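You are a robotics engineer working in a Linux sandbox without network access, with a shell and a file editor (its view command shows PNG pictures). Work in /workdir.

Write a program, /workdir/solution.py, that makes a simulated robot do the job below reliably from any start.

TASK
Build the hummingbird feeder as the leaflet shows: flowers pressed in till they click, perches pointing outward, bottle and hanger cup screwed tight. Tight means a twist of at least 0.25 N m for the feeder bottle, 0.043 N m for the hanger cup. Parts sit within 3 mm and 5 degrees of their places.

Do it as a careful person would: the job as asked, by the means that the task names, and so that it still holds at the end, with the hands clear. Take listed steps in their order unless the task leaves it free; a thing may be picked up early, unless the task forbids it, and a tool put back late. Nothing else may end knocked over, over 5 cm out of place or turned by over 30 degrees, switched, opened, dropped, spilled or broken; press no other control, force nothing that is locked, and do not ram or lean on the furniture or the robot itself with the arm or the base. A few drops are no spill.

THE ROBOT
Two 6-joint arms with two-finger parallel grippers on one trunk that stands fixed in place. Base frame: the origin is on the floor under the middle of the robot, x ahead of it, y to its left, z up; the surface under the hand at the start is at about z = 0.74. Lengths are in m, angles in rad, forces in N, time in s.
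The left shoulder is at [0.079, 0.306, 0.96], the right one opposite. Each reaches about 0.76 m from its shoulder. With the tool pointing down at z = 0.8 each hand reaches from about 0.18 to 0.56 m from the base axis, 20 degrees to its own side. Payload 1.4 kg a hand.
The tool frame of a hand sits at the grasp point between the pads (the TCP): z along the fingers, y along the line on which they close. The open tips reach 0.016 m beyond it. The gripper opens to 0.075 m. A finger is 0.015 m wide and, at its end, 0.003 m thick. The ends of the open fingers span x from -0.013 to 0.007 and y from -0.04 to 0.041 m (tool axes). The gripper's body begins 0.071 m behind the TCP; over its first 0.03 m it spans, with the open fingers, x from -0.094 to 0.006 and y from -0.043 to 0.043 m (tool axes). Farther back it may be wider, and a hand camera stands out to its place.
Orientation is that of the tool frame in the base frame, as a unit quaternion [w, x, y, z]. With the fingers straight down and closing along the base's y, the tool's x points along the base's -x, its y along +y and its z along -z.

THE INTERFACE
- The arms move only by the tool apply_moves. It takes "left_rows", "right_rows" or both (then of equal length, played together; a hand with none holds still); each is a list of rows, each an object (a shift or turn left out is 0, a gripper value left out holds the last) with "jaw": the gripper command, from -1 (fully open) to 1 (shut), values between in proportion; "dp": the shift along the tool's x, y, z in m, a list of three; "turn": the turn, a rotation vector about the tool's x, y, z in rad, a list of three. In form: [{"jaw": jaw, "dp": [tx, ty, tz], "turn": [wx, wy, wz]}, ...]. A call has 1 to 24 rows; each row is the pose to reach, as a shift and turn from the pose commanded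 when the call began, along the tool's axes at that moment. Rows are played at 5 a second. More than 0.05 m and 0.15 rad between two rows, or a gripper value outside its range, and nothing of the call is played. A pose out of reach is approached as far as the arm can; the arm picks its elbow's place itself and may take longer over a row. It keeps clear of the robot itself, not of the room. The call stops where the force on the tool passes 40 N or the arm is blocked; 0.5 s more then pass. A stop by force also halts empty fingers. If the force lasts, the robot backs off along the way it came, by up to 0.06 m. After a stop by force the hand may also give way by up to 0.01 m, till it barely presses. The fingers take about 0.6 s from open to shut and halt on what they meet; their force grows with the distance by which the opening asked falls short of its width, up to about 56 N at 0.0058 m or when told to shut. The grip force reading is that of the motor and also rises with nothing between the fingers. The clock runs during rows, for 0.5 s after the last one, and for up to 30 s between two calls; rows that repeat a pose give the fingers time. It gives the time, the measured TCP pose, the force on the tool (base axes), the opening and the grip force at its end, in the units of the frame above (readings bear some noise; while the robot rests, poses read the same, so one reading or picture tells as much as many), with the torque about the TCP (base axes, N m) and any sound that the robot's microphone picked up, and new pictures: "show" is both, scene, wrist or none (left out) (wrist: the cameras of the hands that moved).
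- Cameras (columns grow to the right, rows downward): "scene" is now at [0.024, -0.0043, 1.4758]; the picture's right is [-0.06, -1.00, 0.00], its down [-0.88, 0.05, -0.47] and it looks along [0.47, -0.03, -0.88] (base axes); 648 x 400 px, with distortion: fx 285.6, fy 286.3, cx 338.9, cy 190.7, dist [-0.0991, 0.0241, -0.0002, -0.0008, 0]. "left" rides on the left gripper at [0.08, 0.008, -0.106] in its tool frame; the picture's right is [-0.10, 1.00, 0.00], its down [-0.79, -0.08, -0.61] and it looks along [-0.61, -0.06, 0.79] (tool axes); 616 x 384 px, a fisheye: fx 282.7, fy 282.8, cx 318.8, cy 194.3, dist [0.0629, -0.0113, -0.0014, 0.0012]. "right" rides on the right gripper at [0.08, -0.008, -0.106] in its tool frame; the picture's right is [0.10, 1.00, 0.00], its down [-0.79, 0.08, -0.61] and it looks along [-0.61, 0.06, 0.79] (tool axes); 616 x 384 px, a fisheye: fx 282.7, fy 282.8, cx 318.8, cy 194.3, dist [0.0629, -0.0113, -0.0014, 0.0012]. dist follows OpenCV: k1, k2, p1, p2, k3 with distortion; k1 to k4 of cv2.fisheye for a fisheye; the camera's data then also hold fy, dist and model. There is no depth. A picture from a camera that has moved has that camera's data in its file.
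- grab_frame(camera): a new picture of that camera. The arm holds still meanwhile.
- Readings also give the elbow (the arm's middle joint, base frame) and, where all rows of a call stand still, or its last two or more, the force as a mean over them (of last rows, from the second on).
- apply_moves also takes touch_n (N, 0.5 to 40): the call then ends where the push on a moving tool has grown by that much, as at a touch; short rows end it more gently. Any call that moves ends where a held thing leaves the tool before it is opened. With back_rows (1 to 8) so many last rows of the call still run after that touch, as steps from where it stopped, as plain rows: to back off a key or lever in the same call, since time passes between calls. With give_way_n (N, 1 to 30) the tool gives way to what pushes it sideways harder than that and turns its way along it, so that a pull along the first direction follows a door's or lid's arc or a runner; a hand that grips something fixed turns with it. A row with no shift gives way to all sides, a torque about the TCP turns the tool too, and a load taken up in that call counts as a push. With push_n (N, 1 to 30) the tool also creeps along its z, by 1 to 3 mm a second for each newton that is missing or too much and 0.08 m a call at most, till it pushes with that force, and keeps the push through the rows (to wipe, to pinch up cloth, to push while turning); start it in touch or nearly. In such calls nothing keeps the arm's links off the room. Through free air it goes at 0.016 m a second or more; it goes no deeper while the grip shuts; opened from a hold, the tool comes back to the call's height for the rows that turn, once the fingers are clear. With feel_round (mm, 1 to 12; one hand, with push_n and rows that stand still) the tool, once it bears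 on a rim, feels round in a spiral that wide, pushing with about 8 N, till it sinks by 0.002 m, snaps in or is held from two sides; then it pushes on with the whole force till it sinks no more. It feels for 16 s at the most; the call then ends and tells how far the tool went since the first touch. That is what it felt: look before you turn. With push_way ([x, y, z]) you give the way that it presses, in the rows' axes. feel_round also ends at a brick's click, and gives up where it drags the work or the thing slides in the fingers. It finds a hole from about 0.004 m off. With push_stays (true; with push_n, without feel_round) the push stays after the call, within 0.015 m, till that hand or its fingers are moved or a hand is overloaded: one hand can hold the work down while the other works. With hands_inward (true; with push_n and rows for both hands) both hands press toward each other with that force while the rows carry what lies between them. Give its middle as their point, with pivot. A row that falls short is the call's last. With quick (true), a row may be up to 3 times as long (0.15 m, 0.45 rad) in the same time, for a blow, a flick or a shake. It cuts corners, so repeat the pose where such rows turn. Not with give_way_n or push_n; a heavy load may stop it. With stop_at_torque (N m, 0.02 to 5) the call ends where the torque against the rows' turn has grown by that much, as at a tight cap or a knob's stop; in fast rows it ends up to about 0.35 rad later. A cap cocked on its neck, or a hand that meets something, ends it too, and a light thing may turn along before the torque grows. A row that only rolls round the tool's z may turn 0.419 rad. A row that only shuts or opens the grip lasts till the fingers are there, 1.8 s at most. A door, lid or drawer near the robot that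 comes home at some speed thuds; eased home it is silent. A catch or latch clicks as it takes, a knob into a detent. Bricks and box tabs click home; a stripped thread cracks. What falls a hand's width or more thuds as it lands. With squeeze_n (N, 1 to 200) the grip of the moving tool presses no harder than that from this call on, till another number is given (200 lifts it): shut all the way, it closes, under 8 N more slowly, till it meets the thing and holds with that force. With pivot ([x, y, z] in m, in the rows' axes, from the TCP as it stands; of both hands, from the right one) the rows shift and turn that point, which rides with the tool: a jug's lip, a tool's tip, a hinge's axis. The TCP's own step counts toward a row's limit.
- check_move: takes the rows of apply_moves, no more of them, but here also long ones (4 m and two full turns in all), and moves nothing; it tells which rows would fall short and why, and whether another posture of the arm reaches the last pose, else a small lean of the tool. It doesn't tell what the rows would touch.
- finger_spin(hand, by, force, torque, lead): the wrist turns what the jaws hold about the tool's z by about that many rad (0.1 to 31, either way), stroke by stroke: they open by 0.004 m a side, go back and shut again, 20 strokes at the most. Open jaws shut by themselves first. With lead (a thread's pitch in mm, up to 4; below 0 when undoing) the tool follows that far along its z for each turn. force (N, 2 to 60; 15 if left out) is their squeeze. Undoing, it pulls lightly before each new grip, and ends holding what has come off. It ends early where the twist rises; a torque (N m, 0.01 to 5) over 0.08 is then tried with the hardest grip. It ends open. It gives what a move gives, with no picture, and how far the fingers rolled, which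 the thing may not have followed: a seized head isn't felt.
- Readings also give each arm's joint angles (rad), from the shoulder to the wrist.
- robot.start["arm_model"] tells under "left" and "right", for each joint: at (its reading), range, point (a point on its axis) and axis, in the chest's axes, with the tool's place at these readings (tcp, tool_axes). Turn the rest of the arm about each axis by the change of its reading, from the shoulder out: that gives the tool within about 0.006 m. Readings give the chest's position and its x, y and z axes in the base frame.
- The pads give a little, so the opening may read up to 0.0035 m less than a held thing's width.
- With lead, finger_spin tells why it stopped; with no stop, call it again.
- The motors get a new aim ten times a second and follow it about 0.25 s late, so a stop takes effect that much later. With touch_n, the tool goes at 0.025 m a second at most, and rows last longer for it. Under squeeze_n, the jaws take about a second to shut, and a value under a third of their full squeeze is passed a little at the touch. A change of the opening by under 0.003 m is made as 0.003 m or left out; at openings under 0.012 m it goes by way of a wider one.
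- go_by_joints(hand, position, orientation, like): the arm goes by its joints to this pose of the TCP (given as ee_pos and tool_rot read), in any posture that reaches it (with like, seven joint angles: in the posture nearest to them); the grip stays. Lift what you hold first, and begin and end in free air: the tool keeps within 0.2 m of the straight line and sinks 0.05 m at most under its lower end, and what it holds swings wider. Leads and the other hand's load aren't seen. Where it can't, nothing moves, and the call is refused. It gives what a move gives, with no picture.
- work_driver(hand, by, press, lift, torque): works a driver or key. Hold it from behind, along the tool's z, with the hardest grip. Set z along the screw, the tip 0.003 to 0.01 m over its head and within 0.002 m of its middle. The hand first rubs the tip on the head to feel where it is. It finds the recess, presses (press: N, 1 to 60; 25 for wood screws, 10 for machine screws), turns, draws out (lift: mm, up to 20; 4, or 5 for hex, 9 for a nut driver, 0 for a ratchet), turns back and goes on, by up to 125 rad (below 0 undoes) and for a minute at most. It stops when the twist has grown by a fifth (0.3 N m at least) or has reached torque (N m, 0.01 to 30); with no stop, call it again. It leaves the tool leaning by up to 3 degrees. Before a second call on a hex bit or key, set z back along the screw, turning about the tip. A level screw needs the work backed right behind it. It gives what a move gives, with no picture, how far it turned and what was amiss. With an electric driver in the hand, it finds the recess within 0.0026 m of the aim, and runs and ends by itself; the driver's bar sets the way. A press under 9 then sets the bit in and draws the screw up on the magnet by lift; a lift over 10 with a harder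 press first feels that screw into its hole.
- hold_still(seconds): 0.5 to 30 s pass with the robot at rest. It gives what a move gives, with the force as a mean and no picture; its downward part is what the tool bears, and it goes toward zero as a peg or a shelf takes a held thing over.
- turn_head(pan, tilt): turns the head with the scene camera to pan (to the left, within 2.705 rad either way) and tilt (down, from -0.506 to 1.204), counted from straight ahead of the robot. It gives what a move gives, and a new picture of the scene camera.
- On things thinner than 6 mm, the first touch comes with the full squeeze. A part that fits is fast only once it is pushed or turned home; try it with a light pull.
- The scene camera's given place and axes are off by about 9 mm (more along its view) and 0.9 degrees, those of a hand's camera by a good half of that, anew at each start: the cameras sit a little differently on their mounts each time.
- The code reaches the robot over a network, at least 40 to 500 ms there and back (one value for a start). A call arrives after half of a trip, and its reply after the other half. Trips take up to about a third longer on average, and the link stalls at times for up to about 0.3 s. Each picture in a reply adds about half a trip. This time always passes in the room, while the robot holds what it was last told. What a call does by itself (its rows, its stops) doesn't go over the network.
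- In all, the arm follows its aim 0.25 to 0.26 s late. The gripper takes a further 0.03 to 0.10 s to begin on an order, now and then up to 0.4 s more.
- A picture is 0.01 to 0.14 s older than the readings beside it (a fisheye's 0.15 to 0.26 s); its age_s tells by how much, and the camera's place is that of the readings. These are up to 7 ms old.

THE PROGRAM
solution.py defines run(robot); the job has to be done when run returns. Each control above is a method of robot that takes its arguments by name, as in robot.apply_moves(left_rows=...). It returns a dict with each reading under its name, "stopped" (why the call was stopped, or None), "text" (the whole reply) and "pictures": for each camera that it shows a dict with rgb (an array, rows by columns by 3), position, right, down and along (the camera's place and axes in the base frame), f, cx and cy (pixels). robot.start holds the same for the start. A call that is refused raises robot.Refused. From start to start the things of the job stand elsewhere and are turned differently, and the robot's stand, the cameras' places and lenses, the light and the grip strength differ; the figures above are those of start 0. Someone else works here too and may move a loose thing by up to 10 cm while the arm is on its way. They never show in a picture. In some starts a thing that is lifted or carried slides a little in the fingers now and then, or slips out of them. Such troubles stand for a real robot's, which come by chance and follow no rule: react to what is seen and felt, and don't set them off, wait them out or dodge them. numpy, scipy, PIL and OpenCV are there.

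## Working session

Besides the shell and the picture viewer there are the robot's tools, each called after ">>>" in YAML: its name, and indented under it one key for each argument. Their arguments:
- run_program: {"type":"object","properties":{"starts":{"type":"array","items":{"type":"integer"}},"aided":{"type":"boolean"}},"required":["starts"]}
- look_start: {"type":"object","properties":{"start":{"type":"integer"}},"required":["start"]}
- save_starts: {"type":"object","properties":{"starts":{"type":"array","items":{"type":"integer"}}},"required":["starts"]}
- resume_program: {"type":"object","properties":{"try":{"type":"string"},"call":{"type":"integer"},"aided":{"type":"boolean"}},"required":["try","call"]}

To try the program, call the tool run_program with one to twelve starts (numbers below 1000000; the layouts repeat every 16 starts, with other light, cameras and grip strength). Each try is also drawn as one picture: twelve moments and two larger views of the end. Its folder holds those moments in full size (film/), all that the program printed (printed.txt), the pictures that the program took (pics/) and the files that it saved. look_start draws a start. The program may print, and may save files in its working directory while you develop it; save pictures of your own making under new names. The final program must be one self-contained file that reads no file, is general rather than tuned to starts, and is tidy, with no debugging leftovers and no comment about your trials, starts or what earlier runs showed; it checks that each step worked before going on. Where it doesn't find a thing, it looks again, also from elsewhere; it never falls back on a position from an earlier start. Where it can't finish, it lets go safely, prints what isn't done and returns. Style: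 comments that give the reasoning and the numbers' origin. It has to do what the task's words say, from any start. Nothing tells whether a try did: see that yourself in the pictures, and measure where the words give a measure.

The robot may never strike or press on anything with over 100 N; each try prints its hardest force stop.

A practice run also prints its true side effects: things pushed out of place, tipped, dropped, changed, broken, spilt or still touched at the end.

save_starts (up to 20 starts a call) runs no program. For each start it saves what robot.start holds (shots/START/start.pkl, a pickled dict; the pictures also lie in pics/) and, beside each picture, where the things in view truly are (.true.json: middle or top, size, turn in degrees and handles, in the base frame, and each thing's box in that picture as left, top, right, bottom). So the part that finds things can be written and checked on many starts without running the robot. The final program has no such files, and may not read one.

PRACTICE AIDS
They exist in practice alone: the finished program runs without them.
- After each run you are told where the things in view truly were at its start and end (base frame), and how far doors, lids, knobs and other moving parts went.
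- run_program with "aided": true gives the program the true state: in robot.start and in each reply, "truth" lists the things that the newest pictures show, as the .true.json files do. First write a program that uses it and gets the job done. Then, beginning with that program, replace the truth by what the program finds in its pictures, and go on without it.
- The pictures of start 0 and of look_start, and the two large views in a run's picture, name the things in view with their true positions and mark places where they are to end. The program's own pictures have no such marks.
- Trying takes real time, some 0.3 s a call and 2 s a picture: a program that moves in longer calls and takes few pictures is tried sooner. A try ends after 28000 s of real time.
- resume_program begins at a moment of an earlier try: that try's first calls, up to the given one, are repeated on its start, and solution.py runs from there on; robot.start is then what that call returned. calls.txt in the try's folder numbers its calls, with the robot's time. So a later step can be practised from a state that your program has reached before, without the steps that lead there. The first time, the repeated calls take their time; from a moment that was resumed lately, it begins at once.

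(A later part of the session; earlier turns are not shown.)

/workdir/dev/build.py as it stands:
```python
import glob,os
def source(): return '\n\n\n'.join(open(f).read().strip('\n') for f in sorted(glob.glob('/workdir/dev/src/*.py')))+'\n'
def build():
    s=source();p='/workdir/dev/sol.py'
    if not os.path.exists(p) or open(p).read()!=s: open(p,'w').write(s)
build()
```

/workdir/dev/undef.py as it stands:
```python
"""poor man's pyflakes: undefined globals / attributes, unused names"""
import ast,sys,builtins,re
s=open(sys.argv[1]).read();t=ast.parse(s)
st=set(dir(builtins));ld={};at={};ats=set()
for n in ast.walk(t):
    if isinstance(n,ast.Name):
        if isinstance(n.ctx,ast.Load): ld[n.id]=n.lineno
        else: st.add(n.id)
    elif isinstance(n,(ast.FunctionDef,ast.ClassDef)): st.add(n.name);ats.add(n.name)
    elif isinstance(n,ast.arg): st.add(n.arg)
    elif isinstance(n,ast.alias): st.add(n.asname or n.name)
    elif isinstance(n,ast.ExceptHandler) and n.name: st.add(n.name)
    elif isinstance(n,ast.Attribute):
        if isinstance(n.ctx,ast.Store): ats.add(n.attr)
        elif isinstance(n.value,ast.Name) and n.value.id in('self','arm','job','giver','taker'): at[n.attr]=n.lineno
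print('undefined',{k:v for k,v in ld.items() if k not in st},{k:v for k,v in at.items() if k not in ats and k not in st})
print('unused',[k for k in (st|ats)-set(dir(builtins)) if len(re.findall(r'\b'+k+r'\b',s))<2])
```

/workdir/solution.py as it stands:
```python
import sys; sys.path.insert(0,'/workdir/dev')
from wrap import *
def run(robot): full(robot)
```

>>> run_program:
  starts: [158,159,160,161,162,163,164,165,166,167,168,169]

```text
start 158: the program ran to its end; ended at 1887 s after 878 calls; force stops 0; side effects: none; picture: runs/064_start158/film.png
truly, at the start (base frame, m): feeder basin middle [0.408, -0.007, 0.76], turned -88.0 degrees; feeder cover middle [0.308, 0.24, 0.749], turned 69.0 degrees; feeder perch middle [0.238, -0.103, 0.747], turned 125.0 degrees; feeder perch middle [0.449, -0.125, 0.747], turned -2.0 degrees; feeder perch middle [0.458, -0.423, 0.747], turned -155.0 degrees; feeder flower middle [0.409, 0.377, 0.752], turned 148.0 degrees; feeder flower middle [0.241, -0.003, 0.752], turned -133.0 degrees; feeder flower middle [0.439, 0.102, 0.752], turned -146.0 degrees; feeder bottle middle [0.266, -0.303, 0.772], turned -95.0 degrees; hanger cup middle [0.341, -0.439, 0.763], turned -10.0 degrees; flower board middle [0.46, 0.24, 0.752], turned -90.0 degrees; perch board middle [0.455, -0.28, 0.755], turned -90.0 degrees; bottle rack middle [0.346, -0.202, 0.755], turned -90.0 degrees; feeder leaflet middle [0.608, 0.202, 0.873], turned -89.0 degrees; water filter leaflet middle [0.631, -0.24, 0.873], turned 90.0 degrees; new diaphragm middle [0.36, -0.68, 0.749], turned -90.0 degrees
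truly, at the end (base frame, m): feeder basin middle [0.345, -0.031, 0.76], turned -81.0 degrees; feeder cover middle [0.353, -0.029, 0.775], turned 38.0 degrees; feeder perch middle [0.405, -0.092, 0.761], turned -51.0 degrees; feeder perch middle [0.381, 0.047, 0.761], turned 71.0 degrees; feeder perch middle [0.273, -0.043, 0.761], turned -171.0 degrees; feeder flower middle [0.367, 0.008, 0.772], turned 98.0 degrees; feeder flower middle [0.314, -0.036, 0.772], turned 159.0 degrees; feeder flower middle [0.379, -0.06, 0.772], turned -140.0 degrees; feeder bottle middle [0.353, -0.029, 0.837], turned -157.0 degrees; hanger cup middle [0.353, -0.029, 0.929], turned -173.0 degrees; new diaphragm middle [0.36, -0.68, 0.749], turned -90.0 degrees; perch board middle [0.455, -0.28, 0.755], turned -90.0 degrees; bottle rack middle [0.346, -0.202, 0.755], turned -90.0 degrees; flower board middle [0.46, 0.24, 0.752], turned -90.0 degrees
undone [] real 2920 cpu 234

start 159: the program ran to its end; ended at 1670 s after 989 calls; force stops 0; side effects: none; picture: runs/064_start159/film.png
truly, at the start (base frame, m): feeder basin middle [0.502, -0.044, 0.76], turned 178.0 degrees; feeder cover middle [0.424, 0.169, 0.749], turned 5.0 degrees; feeder perch middle [0.558, -0.255, 0.765], turned 180.0 degrees; feeder perch middle [0.542, -0.517, 0.747], turned 173.0 degrees; feeder perch middle [0.578, -0.182, 0.747], turned -97.0 degrees; feeder flower middle [0.52, 0.343, 0.752], turned -121.0 degrees; feeder flower middle [0.589, 0.089, 0.76], turned -105.0 degrees; feeder flower middle [0.458, 0.284, 0.752], turned 152.0 degrees; feeder bottle middle [0.457, -0.128, 0.767], turned 76.0 degrees; hanger cup middle [0.387, -0.441, 0.763], turned -137.0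 degrees; bottle rack middle [0.43, -0.26, 0.755], turned -90.0 degrees; perch board middle [0.555, -0.33, 0.755], turned -90.0 degrees; flower board middle [0.563, 0.193, 0.752], turned -91.0 degrees; water filter leaflet middle [0.731, -0.29, 0.873], turned 90.0 degrees
truly, at the end (base frame, m): feeder basin middle [0.387, 0.05, 0.76], turned 153.0 degrees; feeder cover middle [0.383, 0.043, 0.775], turned 33.0 degrees; feeder perch middle [0.302, 0.038, 0.761], turned -177.0 degrees; feeder perch middle [0.42, 0.115, 0.761], turned 63.0 degrees; feeder perch middle [0.427, -0.025, 0.761], turned -57.0 degrees; feeder flower middle [0.343, 0.041, 0.772], turned -86.0 degrees; feeder flower middle [0.401, 0.078, 0.772], turned 93.0 degrees; feeder flower middle [0.405, 0.009, 0.772], turned 152.0 degrees; feeder bottle middle [0.383, 0.042, 0.837], turned 127.0 degrees; hanger cup middle [0.383, 0.042, 0.929], turned 121.0 degrees; bottle rack middle [0.43, -0.26, 0.755], turned -90.0 degrees; perch board middle [0.554, -0.33, 0.755], turned -90.0 degrees
Trying again: the flower has not clicked.
Trying again: no hand can mount the perch as it is held.
undone [] real 2656 cpu 200

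start 160: the program ran to its end; ended at 1485 s after 848 calls; force stops 0; side effects: none; picture: runs/064_start160/film.png
truly, at the start (base frame, m): feeder basin middle [0.497, -0.066, 0.76], turned 170.0 degrees; feeder cover middle [0.427, 0.24, 0.749], turned -121.0 degrees; feeder perch middle [0.526, -0.517, 0.747], turned 135.0 degrees; feeder perch middle [0.503, -0.237, 0.754], turned 57.0 degrees; feeder perch middle [0.437, -0.424, 0.747], turned -76.0 degrees; feeder flower middle [0.537, 0.044, 0.752], turned 21.0 degrees; feeder flower middle [0.582, 0.303, 0.76], turned 163.0 degrees; feeder flower middle [0.595, 0.153, 0.752], turned -148.0 degrees; feeder bottle middle [0.36, -0.111, 0.767], turned 82.0 degrees; hanger cup middle [0.363, -0.239, 0.763], turned 65.0 degrees; bottle rack middle [0.43, -0.26, 0.755], turned -90.0 degrees; perch board middle [0.555, -0.33, 0.755], turned -90.0 degrees; flower board middle [0.559, 0.215, 0.752], turned -91.0 degrees
truly, at the end (base frame, m): feeder basin middle [0.405, 0.089, 0.76], turned 124.0 degrees; feeder cover middle [0.399, 0.084, 0.775], turned 4.0 degrees; feeder perch middle [0.325, 0.12, 0.761], turned 154.0 degrees; feeder perch middle [0.465, 0.13, 0.761], turned 35.0 degrees; feeder perch middle [0.404, 0.003, 0.761], turned -86.0 degrees; feeder flower middle [0.401, 0.044, 0.772], turned -54.0 degrees; feeder flower middle [0.362, 0.101, 0.772], turned 125.0 degrees; feeder flower middle [0.432, 0.106, 0.772], turned 155.0 degrees; feeder bottle middle [0.398, 0.084, 0.837], turned -52.0 degrees; hanger cup middle [0.398, 0.084, 0.929], turned -19.0 degrees; bottle rack middle [0.43, -0.26, 0.755], turned -90.0 degrees; new diaphragm middle [0.46, -0.73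, 0.749], turned -90.0 degrees; perch board middle [0.555, -0.33, 0.755], turned -90.0 degrees; flower board middle [0.559, 0.215, 0.752], turned -91.0 degrees
undone [] real 2503 cpu 227

start 161: the program ran to its end; ended at 1783 s after 954 calls; force stops 0; side effects: none; picture: runs/064_start161/film.png
truly, at the start (base frame, m): feeder basin middle [0.469, -0.022, 0.76], turned 91.0 degrees; feeder cover middle [0.338, 0.165, 0.749], turned 26.0 degrees; feeder perch middle [0.54, -0.304, 0.754], turned -51.0 degrees; feeder perch middle [0.364, -0.39, 0.747], turned 105.0 degrees; feeder perch middle [0.495, -0.446, 0.754], turned -161.0 degrees; feeder flower middle [0.485, 0.329, 0.752], turned 28.0 degrees; feeder flower middle [0.302, 0.035, 0.752], turned -11.0 degrees; feeder flower middle [0.458, 0.178, 0.752], turned 105.0 degrees; feeder bottle middle [0.495, -0.15, 0.768], turned -173.0 degrees; hanger cup middle [0.391, -0.426, 0.767], turned 53.0 degrees; bottle rack middle [0.358, -0.231, 0.755], turned -103.0 degrees; new diaphragm middle [0.41, -0.73, 0.749], turned -90.0 degrees; flower board middle [0.512, 0.223, 0.752], turned -101.0 degrees; perch board middle [0.505, -0.33, 0.755], turned -90.0 degrees; feeder leaflet middle [0.688, 0.159, 0.873], turned -90.0 degrees
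truly, at the end (base frame, m): feeder basin middle [0.364, 0.018, 0.76], turned 48.0 degrees; feeder cover middle [0.358, 0.023, 0.775], turned 168.0 degrees; feeder perch middle [0.375, 0.103, 0.761], turned 77.0 degrees; feeder perch middle [0.418, -0.03, 0.761], turned -42.0 degrees; feeder perch middle [0.281, -0.001, 0.761], turned -162.0 degrees; feeder flower middle [0.32, 0.012, 0.772], turned 109.0 degrees; feeder flower middle [0.387, -0.003, 0.772], turned 47.0 degrees; feeder flower middle [0.366, 0.063, 0.772], turned -69.0 degrees; feeder bottle middle [0.358, 0.024, 0.837], turned 40.0 degrees; hanger cup middle [0.358, 0.024, 0.929], turned -167.0 degrees; bottle rack middle [0.358, -0.231, 0.755], turned -103.0 degrees; new diaphragm middle [0.41, -0.73, 0.749], turned -90.0 degrees; perch board middle [0.505, -0.33, 0.755], turned -90.0 degrees; flower board middle [0.512, 0.223, 0.752], turned -101.0 degrees
Trying again: no hand can mount the hanger cup as it is held.
Trying again: the right arm stopped: stopped in row 11 (right hand): the held thing left the tool; the commanded pose is now the measured one.
undone [] real 2761 cpu 217

start 162: the program ran to its end; ended at 1795 s after 1017 calls; force stops 0; side effects: none; picture: runs/064_start162/film.png
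truly, at the start (base frame, m): feeder basin middle [0.584, -0.005, 0.76], turned 0.0 degrees; feeder cover middle [0.437, 0.076, 0.749], turned -97.0 degrees; feeder perch middle [0.62, -0.194, 0.751], turned 97.0 degrees; feeder perch middle [0.632, -0.33, 0.763], turned 62.0 degrees; feeder perch middle [0.413, -0.431, 0.747], turned -140.0 degrees; feeder flower middle [0.482, 0.232, 0.752], turned 18.0 degrees; feeder flower middle [0.559, 0.227, 0.752], turned 167.0 degrees; feeder flower middle [0.42, -0.042, 0.752], turned 5.0 degrees; feeder bottle middle [0.428, -0.244, 0.775], turned 72.0 degrees; hanger cup middle [0.448, -0.095, 0.763], turned 179.0 degrees; bottle rack middle [0.451, -0.247, 0.755], turned -104.0 degrees; perch board middle [0.618, -0.313, 0.755], turned -89.0 degrees; flower board middle [0.602, 0.247, 0.752], turned -101.0 degrees
truly, at the end (base frame, m): feeder basin middle [0.432, 0.145, 0.76], turned -45.0 degrees; feeder cover middle [0.438, 0.151, 0.775], turned -165.0 degrees; feeder perch middle [0.516, 0.131, 0.761], turned -14.0 degrees; feeder perch middle [0.416, 0.229, 0.761], turned 105.0 degrees; feeder perch middle [0.38, 0.093, 0.761], turned -135.0 degrees; feeder flower middle [0.427, 0.19, 0.772], turned -164.0 degrees; feeder flower middle [0.409, 0.123, 0.772], turned 15.0 degrees; feeder bottle middle [0.438, 0.151, 0.837], turned 12.0 degrees; hanger cup middle [0.438, 0.151, 0.929], turned -18.0 degrees; bottle rack middle [0.452, -0.246, 0.755], turned -104.0 degrees; new diaphragm middle [0.51, -0.68, 0.749], turned -90.0 degrees
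Trying again: no hand can mount the perch as it is held.
Trying again: no hand can mount the perch as it is held.
Trying again: no hand can mount the perch as it is held.
Trying again: no hand can mount the perch as it is held.
undone [] real 2654 cpu 198

start 163: the program ran to its end; ended at 1915 s after 916 calls; force stops 0; side effects: none; picture: runs/064_start163/film.png
truly, at the start (base frame, m): feeder basin middle [0.517, -0.108, 0.76], turned -86.0 degrees; feeder cover middle [0.444, 0.091, 0.749], turned -85.0 degrees; feeder perch middle [0.539, -0.451, 0.755], turned 111.0 degrees; feeder perch middle [0.48, -0.55, 0.747], turned -124.0 degrees; feeder perch middle [0.337, -0.277, 0.747], turned -175.0 degrees; feeder flower middle [0.444, 0.19, 0.752], turned -4.0 degrees; feeder flower middle [0.512, 0.286, 0.752], turned -29.0 degrees; feeder flower middle [0.529, 0.196, 0.752], turned -23.0 degrees; feeder bottle middle [0.38, -0.181, 0.768], turned 84.0 degrees; hanger cup middle [0.389, -0.404, 0.767], turned 156.0 degrees; bottle rack middle [0.444, -0.304, 0.755], turned -86.0 degrees; flower board middle [0.568, 0.176, 0.752], turned -86.0 degrees; perch board middle [0.568, -0.368, 0.755], turned -88.0 degrees
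truly, at the end (base frame, m): feeder basin middle [0.382, -0.052, 0.76], turned -81.0 degrees; feeder cover middle [0.39, -0.051, 0.775], turned -81.0 degrees; feeder perch middle [0.442, -0.113, 0.761], turned -50.0 degrees; feeder perch middle [0.418, 0.026, 0.761], turned 69.0 degrees; feeder perch middle [0.31, -0.064, 0.761], turned -170.0 degrees; feeder flower middle [0.415, -0.081, 0.772], turned -81.0 degrees; feeder flower middle [0.404, -0.013, 0.772], turned -140.0 degrees; feeder flower middle [0.351, -0.057, 0.772], turned -80.0 degrees; feeder bottle middle [0.39, -0.05, 0.837], turned -13.0 degrees; hanger cup middle [0.39, -0.05, 0.929], turned -109.0 degrees; bottle rack middle [0.444, -0.304, 0.755], turned -86.0 degrees; perch board middle [0.568, -0.368, 0.755], turned -88.0 degrees
undone [] real 2796 cpu 191

start 164: the program ran to its end; ended at 1927 s after 1139 calls; force stops 0; side effects: none; picture: runs/064_start164/film.png
truly, at the start (base frame, m): feeder basin middle [0.46, -0.032, 0.76], turned -166.0 degrees; feeder cover middle [0.457, 0.195, 0.749], turned 37.0 degrees; feeder perch middle [0.566, -0.297, 0.751], turned -167.0 degrees; feeder perch middle [0.626, -0.204, 0.751], turned -91.0 degrees; feeder perch middle [0.526, -0.394, 0.747], turned 23.0 degrees; feeder flower middle [0.653, 0.291, 0.752], turned 4.0 degrees; feeder flower middle [0.601, 0.245, 0.76], turned 149.0 degrees; feeder flower middle [0.576, 0.31, 0.752], turned -147.0 degrees; feeder bottle middle [0.394, -0.251, 0.768], turned -122.0 degrees; hanger cup middle [0.549, -0.143, 0.767], turned -135.0 degrees; bottle rack middle [0.48, -0.26, 0.755], turned -90.0 degrees; perch board middle [0.605, -0.33, 0.755], turned -90.0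 degrees
truly, at the end (base frame, m): feeder basin middle [0.423, -0.04, 0.76], turned -178.0 degrees; feeder cover middle [0.423, -0.048, 0.775], turned -59.0 degrees; feeder perch middle [0.354, -0.091, 0.761], turned -148.0 degrees; feeder perch middle [0.42, 0.033, 0.761], turned 93.0 degrees; feeder perch middle [0.495, -0.086, 0.761], turned -28.0 degrees; feeder flower middle [0.389, -0.069, 0.772], turned -146.0 degrees; feeder flower middle [0.458, -0.067, 0.772], turned 61.0 degrees; feeder flower middle [0.422, -0.008, 0.772], turned 122.0 degrees; feeder bottle middle [0.423, -0.048, 0.837], turned -129.0 degrees; hanger cup middle [0.423, -0.048, 0.929], turned -60.0 degrees; bottle rack middle [0.48, -0.26, 0.755], turned -90.0 degrees; perch board middle [0.605, -0.33, 0.755], turned -90.0 degrees
Trying again: no hand can mount the flower as it is held.
undone [] real 2963 cpu 234

start 165: the program ran to its end; ended at 1974 s after 1096 calls; force stops 0; side effects: none; picture: runs/064_start165/film.png
truly, at the start (base frame, m): feeder basin middle [0.417, -0.17, 0.76], turned -90.0 degrees; feeder cover middle [0.274, 0.066, 0.749], turned 124.0 degrees; feeder perch middle [0.44, -0.293, 0.75], turned -40.0 degrees; feeder perch middle [0.389, -0.544, 0.747], turned 87.0 degrees; feeder perch middle [0.485, -0.41, 0.751], turned 160.0 degrees; feeder flower middle [0.274, -0.065, 0.752], turned -139.0 degrees; feeder flower middle [0.498, 0.204, 0.752], turned -34.0 degrees; feeder flower middle [0.386, 0.08, 0.752], turned 31.0 degrees; feeder bottle middle [0.29, -0.201, 0.768], turned 42.0 degrees; hanger cup middle [0.261, -0.406, 0.763], turned -107.0 degrees; bottle rack middle [0.33, -0.36, 0.755], turned -90.0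 degrees; perch board middle [0.455, -0.43, 0.755], turned -90.0 degrees; flower board middle [0.465, 0.119, 0.752], turned -85.0 degrees; water filter leaflet middle [0.631, -0.39, 0.873], turned 90.0 degrees
truly, at the end (base frame, m): feeder basin middle [0.392, -0.118, 0.76], turned -143.0 degrees; feeder cover middle [0.397, -0.125, 0.775], turned -23.0 degrees; feeder perch middle [0.478, -0.114, 0.761], turned 7.0 degrees; feeder perch middle [0.366, -0.2, 0.761], turned -113.0 degrees; feeder perch middle [0.348, -0.061, 0.761], turned 127.0 degrees; feeder flower middle [0.382, -0.162, 0.772], turned 160.0 degrees; feeder flower middle [0.373, -0.093, 0.772], turned -83.0 degrees; feeder flower middle [0.437, -0.12, 0.772], turned -54.0 degrees; feeder bottle middle [0.397, -0.125, 0.837], turned 77.0 degrees; hanger cup middle [0.397, -0.125, 0.929], turned 132.0 degrees; bottle rack middle [0.33, -0.36, 0.755], turned -90.0 degrees; perch board middle [0.455, -0.43, 0.755], turned -90.0 degrees; water filter leaflet middle [0.631, -0.39, 0.873], turned 90.0 degrees; new diaphragm middle [0.36, -0.83, 0.749], turned -90.0 degrees
Trying again: the flower is not where it was.
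Trying again: the flower is not where it was.
Trying again: the right arm stopped: stopped in row 12 (right hand): the held thing left the tool; the commanded pose is now the measured one.
undone [] real 2968 cpu 250

start 166: the program ran to its end; ended at 2014 s after 1247 calls; force stops 0; side effects: none; picture: runs/064_start166/film.png
truly, at the start (base frame, m): feeder basin middle [0.417, -0.07, 0.76], turned -90.0 degrees; feeder cover middle [0.316, 0.143, 0.749], turned 62.0 degrees; feeder perch middle [0.454, -0.2, 0.751], turned -142.0 degrees; feeder perch middle [0.456, -0.342, 0.765], turned 160.0 degrees; feeder perch middle [0.478, -0.528, 0.747], turned -85.0 degrees; feeder flower middle [0.44, 0.029, 0.752], turned 78.0 degrees; feeder flower middle [0.489, 0.104, 0.752], turned 53.0 degrees; feeder flower middle [0.246, 0.035, 0.752], turned -37.0 degrees; feeder bottle middle [0.242, -0.003, 0.768], turned -73.0 degrees; hanger cup middle [0.32, -0.42, 0.763], turned -170.0 degrees; bottle rack middle [0.33, -0.26, 0.755], turned -90.0 degrees; perch board middle [0.455, -0.33, 0.755], turned -90.0 degrees; flower board middle [0.462, 0.191, 0.752], turned -94.0 degrees; water filter leaflet middle [0.631, -0.29, 0.873], turned 90.0 degrees; feeder leaflet middle [0.637, 0.153, 0.873], turned -92.0 degrees
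truly, at the end (base frame, m): feeder basin middle [0.374, -0.045, 0.76], turned -119.0 degrees; feeder cover middle [0.381, -0.049, 0.775], turned 0.0 degrees; feeder perch middle [0.45, -0.007, 0.761], turned 31.0 degrees; feeder perch middle [0.31, -0.01, 0.761], turned 151.0 degrees; feeder perch middle [0.383, -0.13, 0.761], turned -88.0 degrees; feeder flower middle [0.416, -0.029, 0.772], turned 61.0 degrees; feeder flower middle [0.346, -0.03, 0.772], turned -177.0 degrees; feeder flower middle [0.382, -0.089, 0.772], turned 61.0 degrees; feeder bottle middle [0.381, -0.049, 0.837], turned -100.0 degrees; hanger cup middle [0.381, -0.049, 0.929], turned -60.0 degrees; bottle rack middle [0.33, -0.26, 0.755], turned -90.0 degrees; perch board middle [0.457, -0.329, 0.755], turned -90.0 degrees; new diaphragm middle [0.36, -0.73, 0.749], turned -90.0 degrees; flower board middle [0.462, 0.191, 0.752], turned -94.0 degrees; water filter leaflet middle [0.631, -0.29, 0.873], turned 90.0 degrees
Trying again: the flower does not go into its seat.
undone [] real 3178 cpu 266

start 167: the program ran to its end; ended at 1781 s after 893 calls; force stops 0; side effects: none; picture: runs/064_start167/film.png
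truly, at the start (base frame, m): feeder basin middle [0.475, 0.03, 0.76], turned -91.0 degrees; feeder cover middle [0.402, 0.311, 0.749], turned -42.0 degrees; feeder perch middle [0.551, -0.126, 0.755], turned 151.0 degrees; feeder perch middle [0.551, -0.259, 0.755], turned 124.0 degrees; feeder perch middle [0.554, -0.395, 0.747], turned -71.0 degrees; feeder flower middle [0.468, 0.187, 0.752], turned 139.0 degrees; feeder flower middle [0.514, 0.364, 0.752], turned 28.0 degrees; feeder flower middle [0.408, 0.132, 0.752], turned -102.0 degrees; feeder bottle middle [0.345, -0.261, 0.768], turned 66.0 degrees; hanger cup middle [0.429, -0.304, 0.763], turned 86.0 degrees; bottle rack middle [0.43, -0.16, 0.755], turned -90.0 degrees; perch board middle [0.555, -0.23, 0.755], turned -90.0 degrees; flower board middle [0.56, 0.29, 0.752], turned -90.0 degrees; water filter leaflet middle [0.731, -0.19, 0.873], turned 90.0 degrees
truly, at the end (base frame, m): feeder basin middle [0.376, 0.039, 0.76], turned 161.0 degrees; feeder cover middle [0.373, 0.032, 0.775], turned -79.0 degrees; feeder perch middle [0.294, 0.015, 0.761], turned -169.0 degrees; feeder perch middle [0.399, 0.108, 0.761], turned 71.0 degrees; feeder perch middle [0.427, -0.029, 0.761], turned -48.0 degrees; feeder flower middle [0.386, 0.069, 0.772], turned 41.0 degrees; feeder flower middle [0.4, 0.001, 0.772], turned -18.0 degrees; feeder flower middle [0.334, 0.023, 0.772], turned 42.0 degrees; feeder bottle middle [0.373, 0.031, 0.837], turned -142.0 degrees; hanger cup middle [0.373, 0.031, 0.929], turned 127.0 degrees; new diaphragm middle [0.46, -0.63, 0.749], turned -90.0 degrees; flower board middle [0.56, 0.29, 0.752], turned -90.0 degrees; bottle rack middle [0.43, -0.16, 0.755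], turned -90.0 degrees
Trying again: the right arm stopped: stopped in row 6 (right hand): the held thing left the tool; the commanded pose is now the measured one.
undone [] real 2707 cpu 184

start 168: the program ran to its end; ended at 1941 s after 1135 calls; force stops 0; side effects: none; picture: runs/064_start168/film.png
truly, at the start (base frame, m): feeder basin middle [0.36, 0.009, 0.76], turned -95.0 degrees; feeder cover middle [0.265, 0.178, 0.749], turned -83.0 degrees; feeder perch middle [0.396, -0.25, 0.763], turned -15.0 degrees; feeder perch middle [0.255, -0.398, 0.747], turned 49.0 degrees; feeder perch middle [0.387, -0.17, 0.763], turned -13.0 degrees; feeder flower middle [0.283, 0.27, 0.752], turned 92.0 degrees; feeder flower middle [0.336, 0.201, 0.752], turned 170.0 degrees; feeder flower middle [0.187, 0.082, 0.752], turned 134.0 degrees; feeder bottle middle [0.184, -0.175, 0.768], turned -1.0 degrees; hanger cup middle [0.259, -0.213, 0.771], turned 122.0 degrees; bottle rack middle [0.25, -0.21, 0.755], turned -100.0 degrees; perch board middle [0.404, -0.266, 0.755], turned -78.0 degrees; flower board middle [0.385, 0.239, 0.752], turned -95.0 degrees; water filter leaflet middle [0.581, -0.24, 0.873], turned 90.0 degrees; feeder leaflet middle [0.564, 0.2, 0.873], turned -92.0 degrees
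truly, at the end (base frame, m): feeder basin middle [0.331, 0.0, 0.76], turned -146.0 degrees; feeder cover middle [0.335, -0.006, 0.775], turned 94.0 degrees; feeder perch middle [0.29, 0.06, 0.761], turned 124.0 degrees; feeder perch middle [0.3, -0.08, 0.761], turned -116.0 degrees; feeder perch middle [0.416, 0.0, 0.761], turned 4.0 degrees; feeder flower middle [0.318, -0.043, 0.772], turned 36.0 degrees; feeder flower middle [0.313, 0.027, 0.772], turned -87.0 degrees; feeder flower middle [0.375, -0.004, 0.772], turned 88.0 degrees; feeder bottle middle [0.335, -0.007, 0.837], turned 92.0 degrees; hanger cup middle [0.335, -0.007, 0.929], turned 123.0 degrees; new diaphragm middle [0.31, -0.68, 0.749], turned -90.0 degrees; perch board middle [0.404, -0.266, 0.755], turned -78.0 degrees; bottle rack middle [0.25, -0.209, 0.755], turned -100.0 degrees; flower board middle [0.386, 0.239, 0.752], turned -94.0 degrees; valve leaflet middle [0.579, -0.68, 0.873], turned -90.0 degrees; water filter leaflet middle [0.581, -0.24, 0.873], turned 90.0 degrees
Trying again: the flower has not clicked.
Trying again: the right hand does not get to the perch.
undone [] real 3017 cpu 252

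start 169: the program ran to its end; ended at 2281 s after 1152 calls; force stops 0; side effects: none; picture: runs/064_start169/film.png
truly, at the start (base frame, m): feeder basin middle [0.386, -0.122, 0.76], turned -94.0 degrees; feeder cover middle [0.27, 0.07, 0.749], turned 42.0 degrees; feeder perch middle [0.406, -0.259, 0.755], turned -153.0 degrees; feeder perch middle [0.335, -0.535, 0.747], turned 109.0 degrees; feeder perch middle [0.345, -0.477, 0.747], turned 19.0 degrees; feeder flower middle [0.408, 0.286, 0.752], turned -65.0 degrees; feeder flower middle [0.45, 0.173, 0.752], turned 149.0 degrees; feeder flower middle [0.252, -0.15, 0.752], turned -127.0 degrees; feeder bottle middle [0.214, -0.242, 0.773], turned -100.0 degrees; hanger cup middle [0.235, -0.461, 0.763], turned -76.0 degrees; bottle rack middle [0.28, -0.31, 0.755], turned -90.0 degrees; perch board middle [0.405, -0.362, 0.755], turned -88.0 degrees; flower board middle [0.41, 0.14, 0.752], turned -90.0 degrees; water filter leaflet middle [0.581, -0.34, 0.873], turned 90.0 degrees; feeder leaflet middle [0.589, 0.1, 0.873], turned -89.0 degrees
truly, at the end (base frame, m): feeder basin middle [0.348, -0.084, 0.76], turned -138.0 degrees; feeder cover middle [0.353, -0.09, 0.775], turned -18.0 degrees; feeder perch middle [0.328, -0.167, 0.761], turned -108.0 degrees; feeder perch middle [0.299, -0.029, 0.761], turned 132.0 degrees; feeder perch middle [0.433, -0.073, 0.761], turned 12.0 degrees; feeder flower middle [0.327, -0.06, 0.772], turned 162.0 degrees; feeder flower middle [0.392, -0.082, 0.772], turned -78.0 degrees; feeder flower middle [0.341, -0.128, 0.772], turned 42.0 degrees; feeder bottle middle [0.353, -0.09, 0.837], turned 9.0 degrees; hanger cup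 middle [0.353, -0.09, 0.929], turned -41.0 degrees; bottle rack middle [0.28, -0.31, 0.755], turned -90.0 degrees; perch board middle [0.405, -0.362, 0.755], turned -88.0 degrees; new diaphragm middle [0.31, -0.78, 0.749], turned -90.0 degrees; water filter leaflet middle [0.581, -0.34, 0.873], turned 90.0 degrees; flower board middle [0.41, 0.14, 0.752], turned -90.0 degrees
Trying again: the flower does not go into its seat.
Trying again: the bottle is not where it was.
Trying again: the right arm stopped: stopped in row 7 (right hand): the held thing left the tool; the commanded pose is now the measured one.
undone [] real 3431 cpu 238
```

```bash
cd /workdir/runs; for r in 064_start1*; do echo "$r snaps $(grep -c snap $r/log.txt) pops $(grep -c ' pop' $r/log.txt) cracks $(grep -c crack $r/log.txt) $(grep '<screw' $r/log.txt | cut -d' ' -f3- | tr '\n' ';') $(grep -B12 '<screw' $r/log.txt | grep -E '<turn_down|<screw' | grep -B1 '<screw' | grep -o 'Mz [-0-9.]*' | tr '\n' ' ')"; done; cat ../dev/src/88*; ls 064_start162/film
```

```text
064_start158 snaps 3 pops 0 cracks 0 True turned 914;True turned 1064; Mz 0.45 Mz 0.27 
064_start159 snaps 3 pops 0 cracks 0 True turned 900;True turned 1062; Mz 0.44 Mz 0.21 
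064_start160 snaps 3 pops 0 cracks 0 True turned 897;True turned 1067; Mz 0.46 Mz 0.16 
064_start161 snaps 3 pops 0 cracks 0 True turned 910;True turned 1063; Mz 0.52 Mz 0.19 
064_start162 snaps 3 pops 0 cracks 0 True turned 903;True turned 1082; Mz 0.4 Mz 0.18 
064_start163 snaps 3 pops 0 cracks 0 True turned 898;True turned 1060; Mz 0.5 Mz 0.24 
064_start164 snaps 3 pops 0 cracks 0 True turned 891;True turned 1080; Mz 0.47 Mz 0.2 
064_start165 snaps 3 pops 0 cracks 0 True turned 927;True turned 1072; Mz 0.48 Mz 0.22 
064_start166 snaps 3 pops 0 cracks 0 True turned 921;True turned 1073; Mz 0.44 Mz 0.19 
064_start167 snaps 3 pops 0 cracks 0 True turned 918;True turned 1074; Mz 0.41 Mz 0.25 
064_start168 snaps 3 pops 0 cracks 0 True turned 906;True turned 1078; Mz 0.54 Mz 0.19 
064_start169 snaps 3 pops 0 cracks 0 True turned 906;True turned 1085; Mz 0.5 Mz 0.16 
# ---------------------------------------------------------------- screwing

# Nothing but the table's friction holds the basin: it turns along at about 0.025 N m for each N that the hand
# pushes down.  So the push sets the twist, and no thread can be overdone.
RUNNING_PUSH = 7
SEATED = 0.1  # N m over the free-running twist: half of what that push allows, and four times the reading's noise
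CHUNK, NUDGE = 22.5 * DEG, 9 * DEG  # the turns between two readings while the part runs down, and once it is seated


class Screwing(Sliding):
    """The hand turns about the thread's true axis, which the robot's own spin would miss by some degrees."""

    def on_axis(self, headings, height):
        """Hand poses straight over the basin's middle, at a height over its foot."""
        basin = self.basin.pose()
        return basin @ shift(z=height) @ turn(Z, headings - heading(basin)) @ DOWN

    def height_of(self, arm):
        return (inverse(self.basin.pose()) @ arm.pose())[2, 3]

    def sweep(self, arm, height):
        """How far the hand can turn from where it is: clockwise, and back."""
        angles = np.arange(-48, 49) * 5 * DEG  # the wrist's whole range of 236 degrees, either way
        postures = arm.solve(self.on_axis(heading(arm.pose() @ DOWN) + angles, height))
        openings = np.full(len(angles), FULL_OPENING)
        good = self.hand_clearance(arm, postures[:, None], openings, self.family(self.basin)) > 5 * MM
        good[48] = True
        breaks = np.cumsum(~good)
        run = angles[good & (breaks == breaks[48])]
        return -run[0], run[-1]

    def swing(self, arm, angle, height):
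        """The postures for a turn on the axis, clockwise, at up to 0.13 rad a row."""
        headings = heading(arm.pose() @ DOWN) - angle * eased(int(abs(angle) / 0.09) + 2)
        return arm.solve_near(self.on_axis(headings, height))

    def turn_down(self, arm, angle, push):
        """Turn the gripped part while pushing it down; gives how far the hand has turned."""
        before, postures = arm.pose(), self.swing(arm, angle, self.height_of(arm))
        aims = arm.leading(postures) + arm.winding(np.vstack([postures, postures[-1:]]), before[:3, 3], -push * Z)
        arm.play(arm.spaced(aims))
        return to_twist(inverse(before) @ arm.pose())[5]

    def regrip(self, arm, thing, step):
        """Open, turn back as far as the arm can, and shut again."""
        thread, width = step.thread, arm.span
        arm.relax()
        arm.set_jaw(width + 20 * MM)
        back = (self.sweep(arm, thread.grip)[1] + 1e-6) // thread.facet * thread.facet
        if back == 0:
            raise Failed(f"the {arm.side} arm has no room to turn the {thing.kind.name}")
        goal = heading(arm.pose() @ DOWN) + back
        arm.follow(self.swing(arm, -back, thread.grip))
        self.observe(arm.view(), self.basin)
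        arm.settle(np.eye(4), self.on_axis(goal, thread.grip), FOR_GRIP)
        self.close_on(arm, thing, width)

    def screw(self, arm, thing, step):
        """Run a part down its thread, which has caught as it was set on, and tighten it.

        Tells whether that took about as many turns as the thread has.
        """
        # twists: the free-running readings, which begin at the wrist's friction.  firm: tightening strokes in a row.
        thread, twists, firm, room = step.thread, [0.03] * 5, 0, None
        while thing.turned < (thread.turns + 1.5) * 2 * np.pi:
            # Past the thread's length the basin must be turning along unfelt, on a slick spot.
            overrun = ramp(thing.turned / (2 * np.pi) - thread.turns, 0.1, 0.4)
            push = thread.pushes[firm - 1] if firm else RUNNING_PUSH * (1 + overrun)
            if room is None:
                room = self.sweep(arm, self.height_of(arm))[0]
                arm.press(arm.pose()[:3, 3], -push * Z)
            if room < NUDGE:
                self.regrip(arm, thing, step)
                room = None
                continue
            angle = min(room, NUDGE if firm else CHUNK)
            if firm:
                arm.set_jaw(0, squeeze_n=thread.squeeze)
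                arm.press(arm.pose()[:3, 3], -push * Z)
            turned, room = self.turn_down(arm, angle, push), room - angle
            if not arm.gripping():
                raise Failed(f"the {thing.kind.name} has slipped out of the fingers")
            rise = arm.twist - np.median(twists)
            if firm and rise > thread.twist:
                thing.loosen(spread((0, 0, thread.pitch * thread.turns / 3), 0))
                return thing.turned > 0.75 * thread.turns * 2 * np.pi
            firm = firm + 1 if rise > SEATED else 0
            if firm > len(thread.pushes):
                break
            if not firm:
                twists.append(arm.twist)
                thing.turned += turned
                height = thread.pitch * max(thread.turns - thing.turned / (2 * np.pi), 0)
                pose = self.basin.pose() @ step.seats[0] @ shift(z=height) @ turn(Z, heading(thing.value) - turned)
                thing.put(self.basin, pose, step.play, SLACK_MOUNTED)
        raise Failed(f"the {thing.kind.name} does not get tight")


00_0s.png
01_42s.png
02_122s.png
03_200s.png
04_328s.png
05_486s.png
06_693s.png
07_850s.png
08_1019s.png
09_1208s.png
10_1616s.png
11_1795s.png
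```

View /workdir/runs/064_start162/film.png

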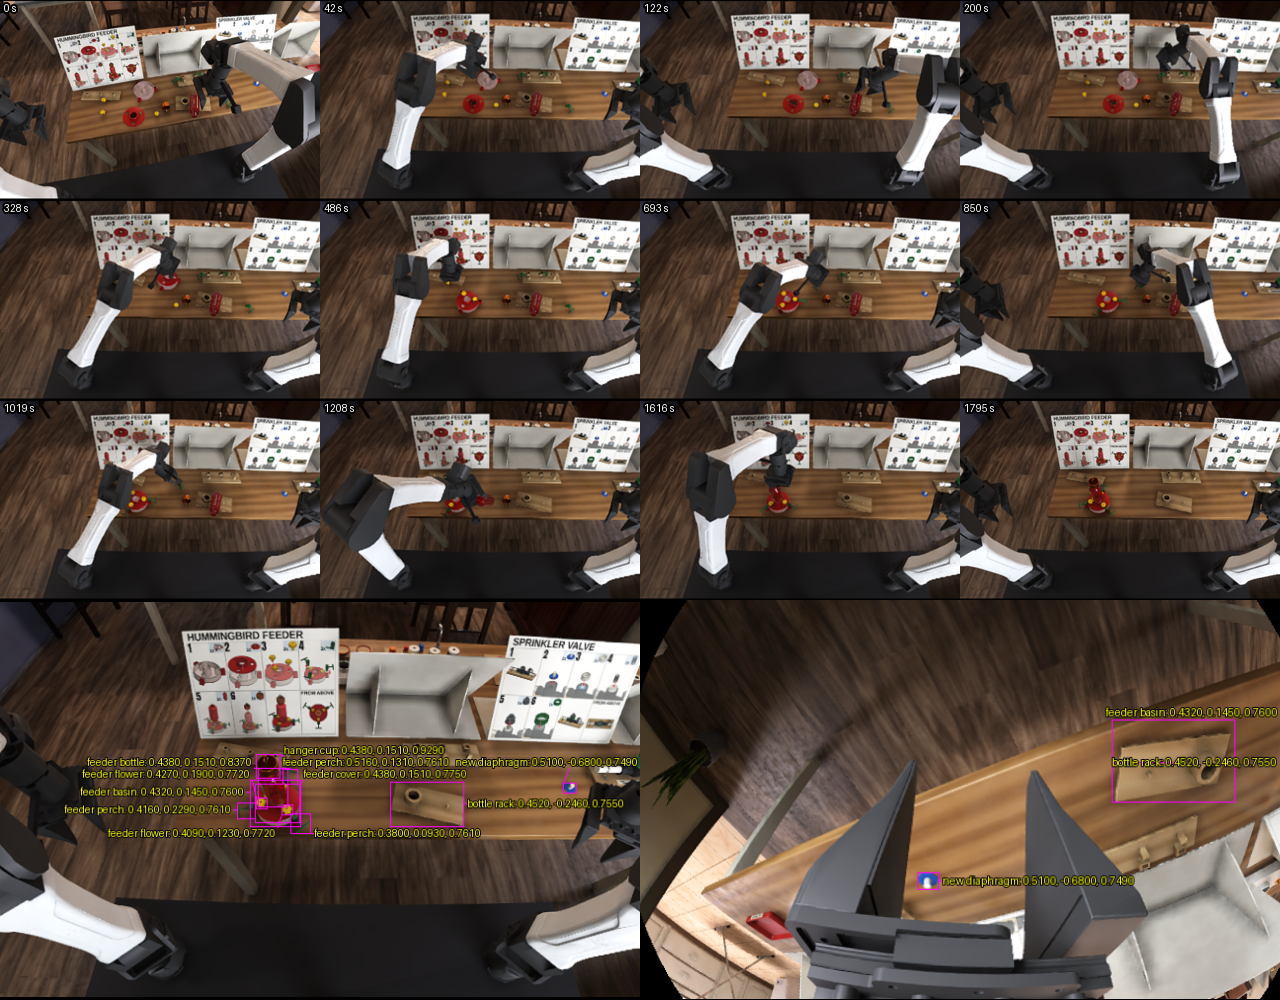

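```bash
cd /workdir/dev; python3 build.py; python3 undef.py sol.py; awk 'length>120' sol.py; cmp sol.py /workdir/tmp/solution_064.py && echo same; cp /workdir/solution.py /workdir/tmp/stub_solution.py; cp sol.py /workdir/solution.py; wc /workdir/solution.py; grep -n "open(\|import \|pickle\|np.load\|imread\|imwrite" /workdir/solution.py; grep -n -i "start [0-9]\|trial\|run [0-9]\|debug\|TODO\|earlier run" /workdir/solution.py | head
```

```text
undefined {} {}
unused []
same
  2779  18291 147618 /workdir/solution.py
12:from collections import namedtuple
13:from contextlib import suppress
14:from itertools import islice
16:import cv2
17:import numpy as np
18:from scipy import fft, ndimage
19:from scipy.spatial import Delaunay, cKDTree
20:from scipy.spatial.transform import Rotation
```

```bash
cmp /workdir/solution.py /workdir/tmp/solution_064.py && echo same; ls /workdir/runs | tail -5
```

```text
same
064_start165
064_start166
064_start167
064_start168
064_start169
```

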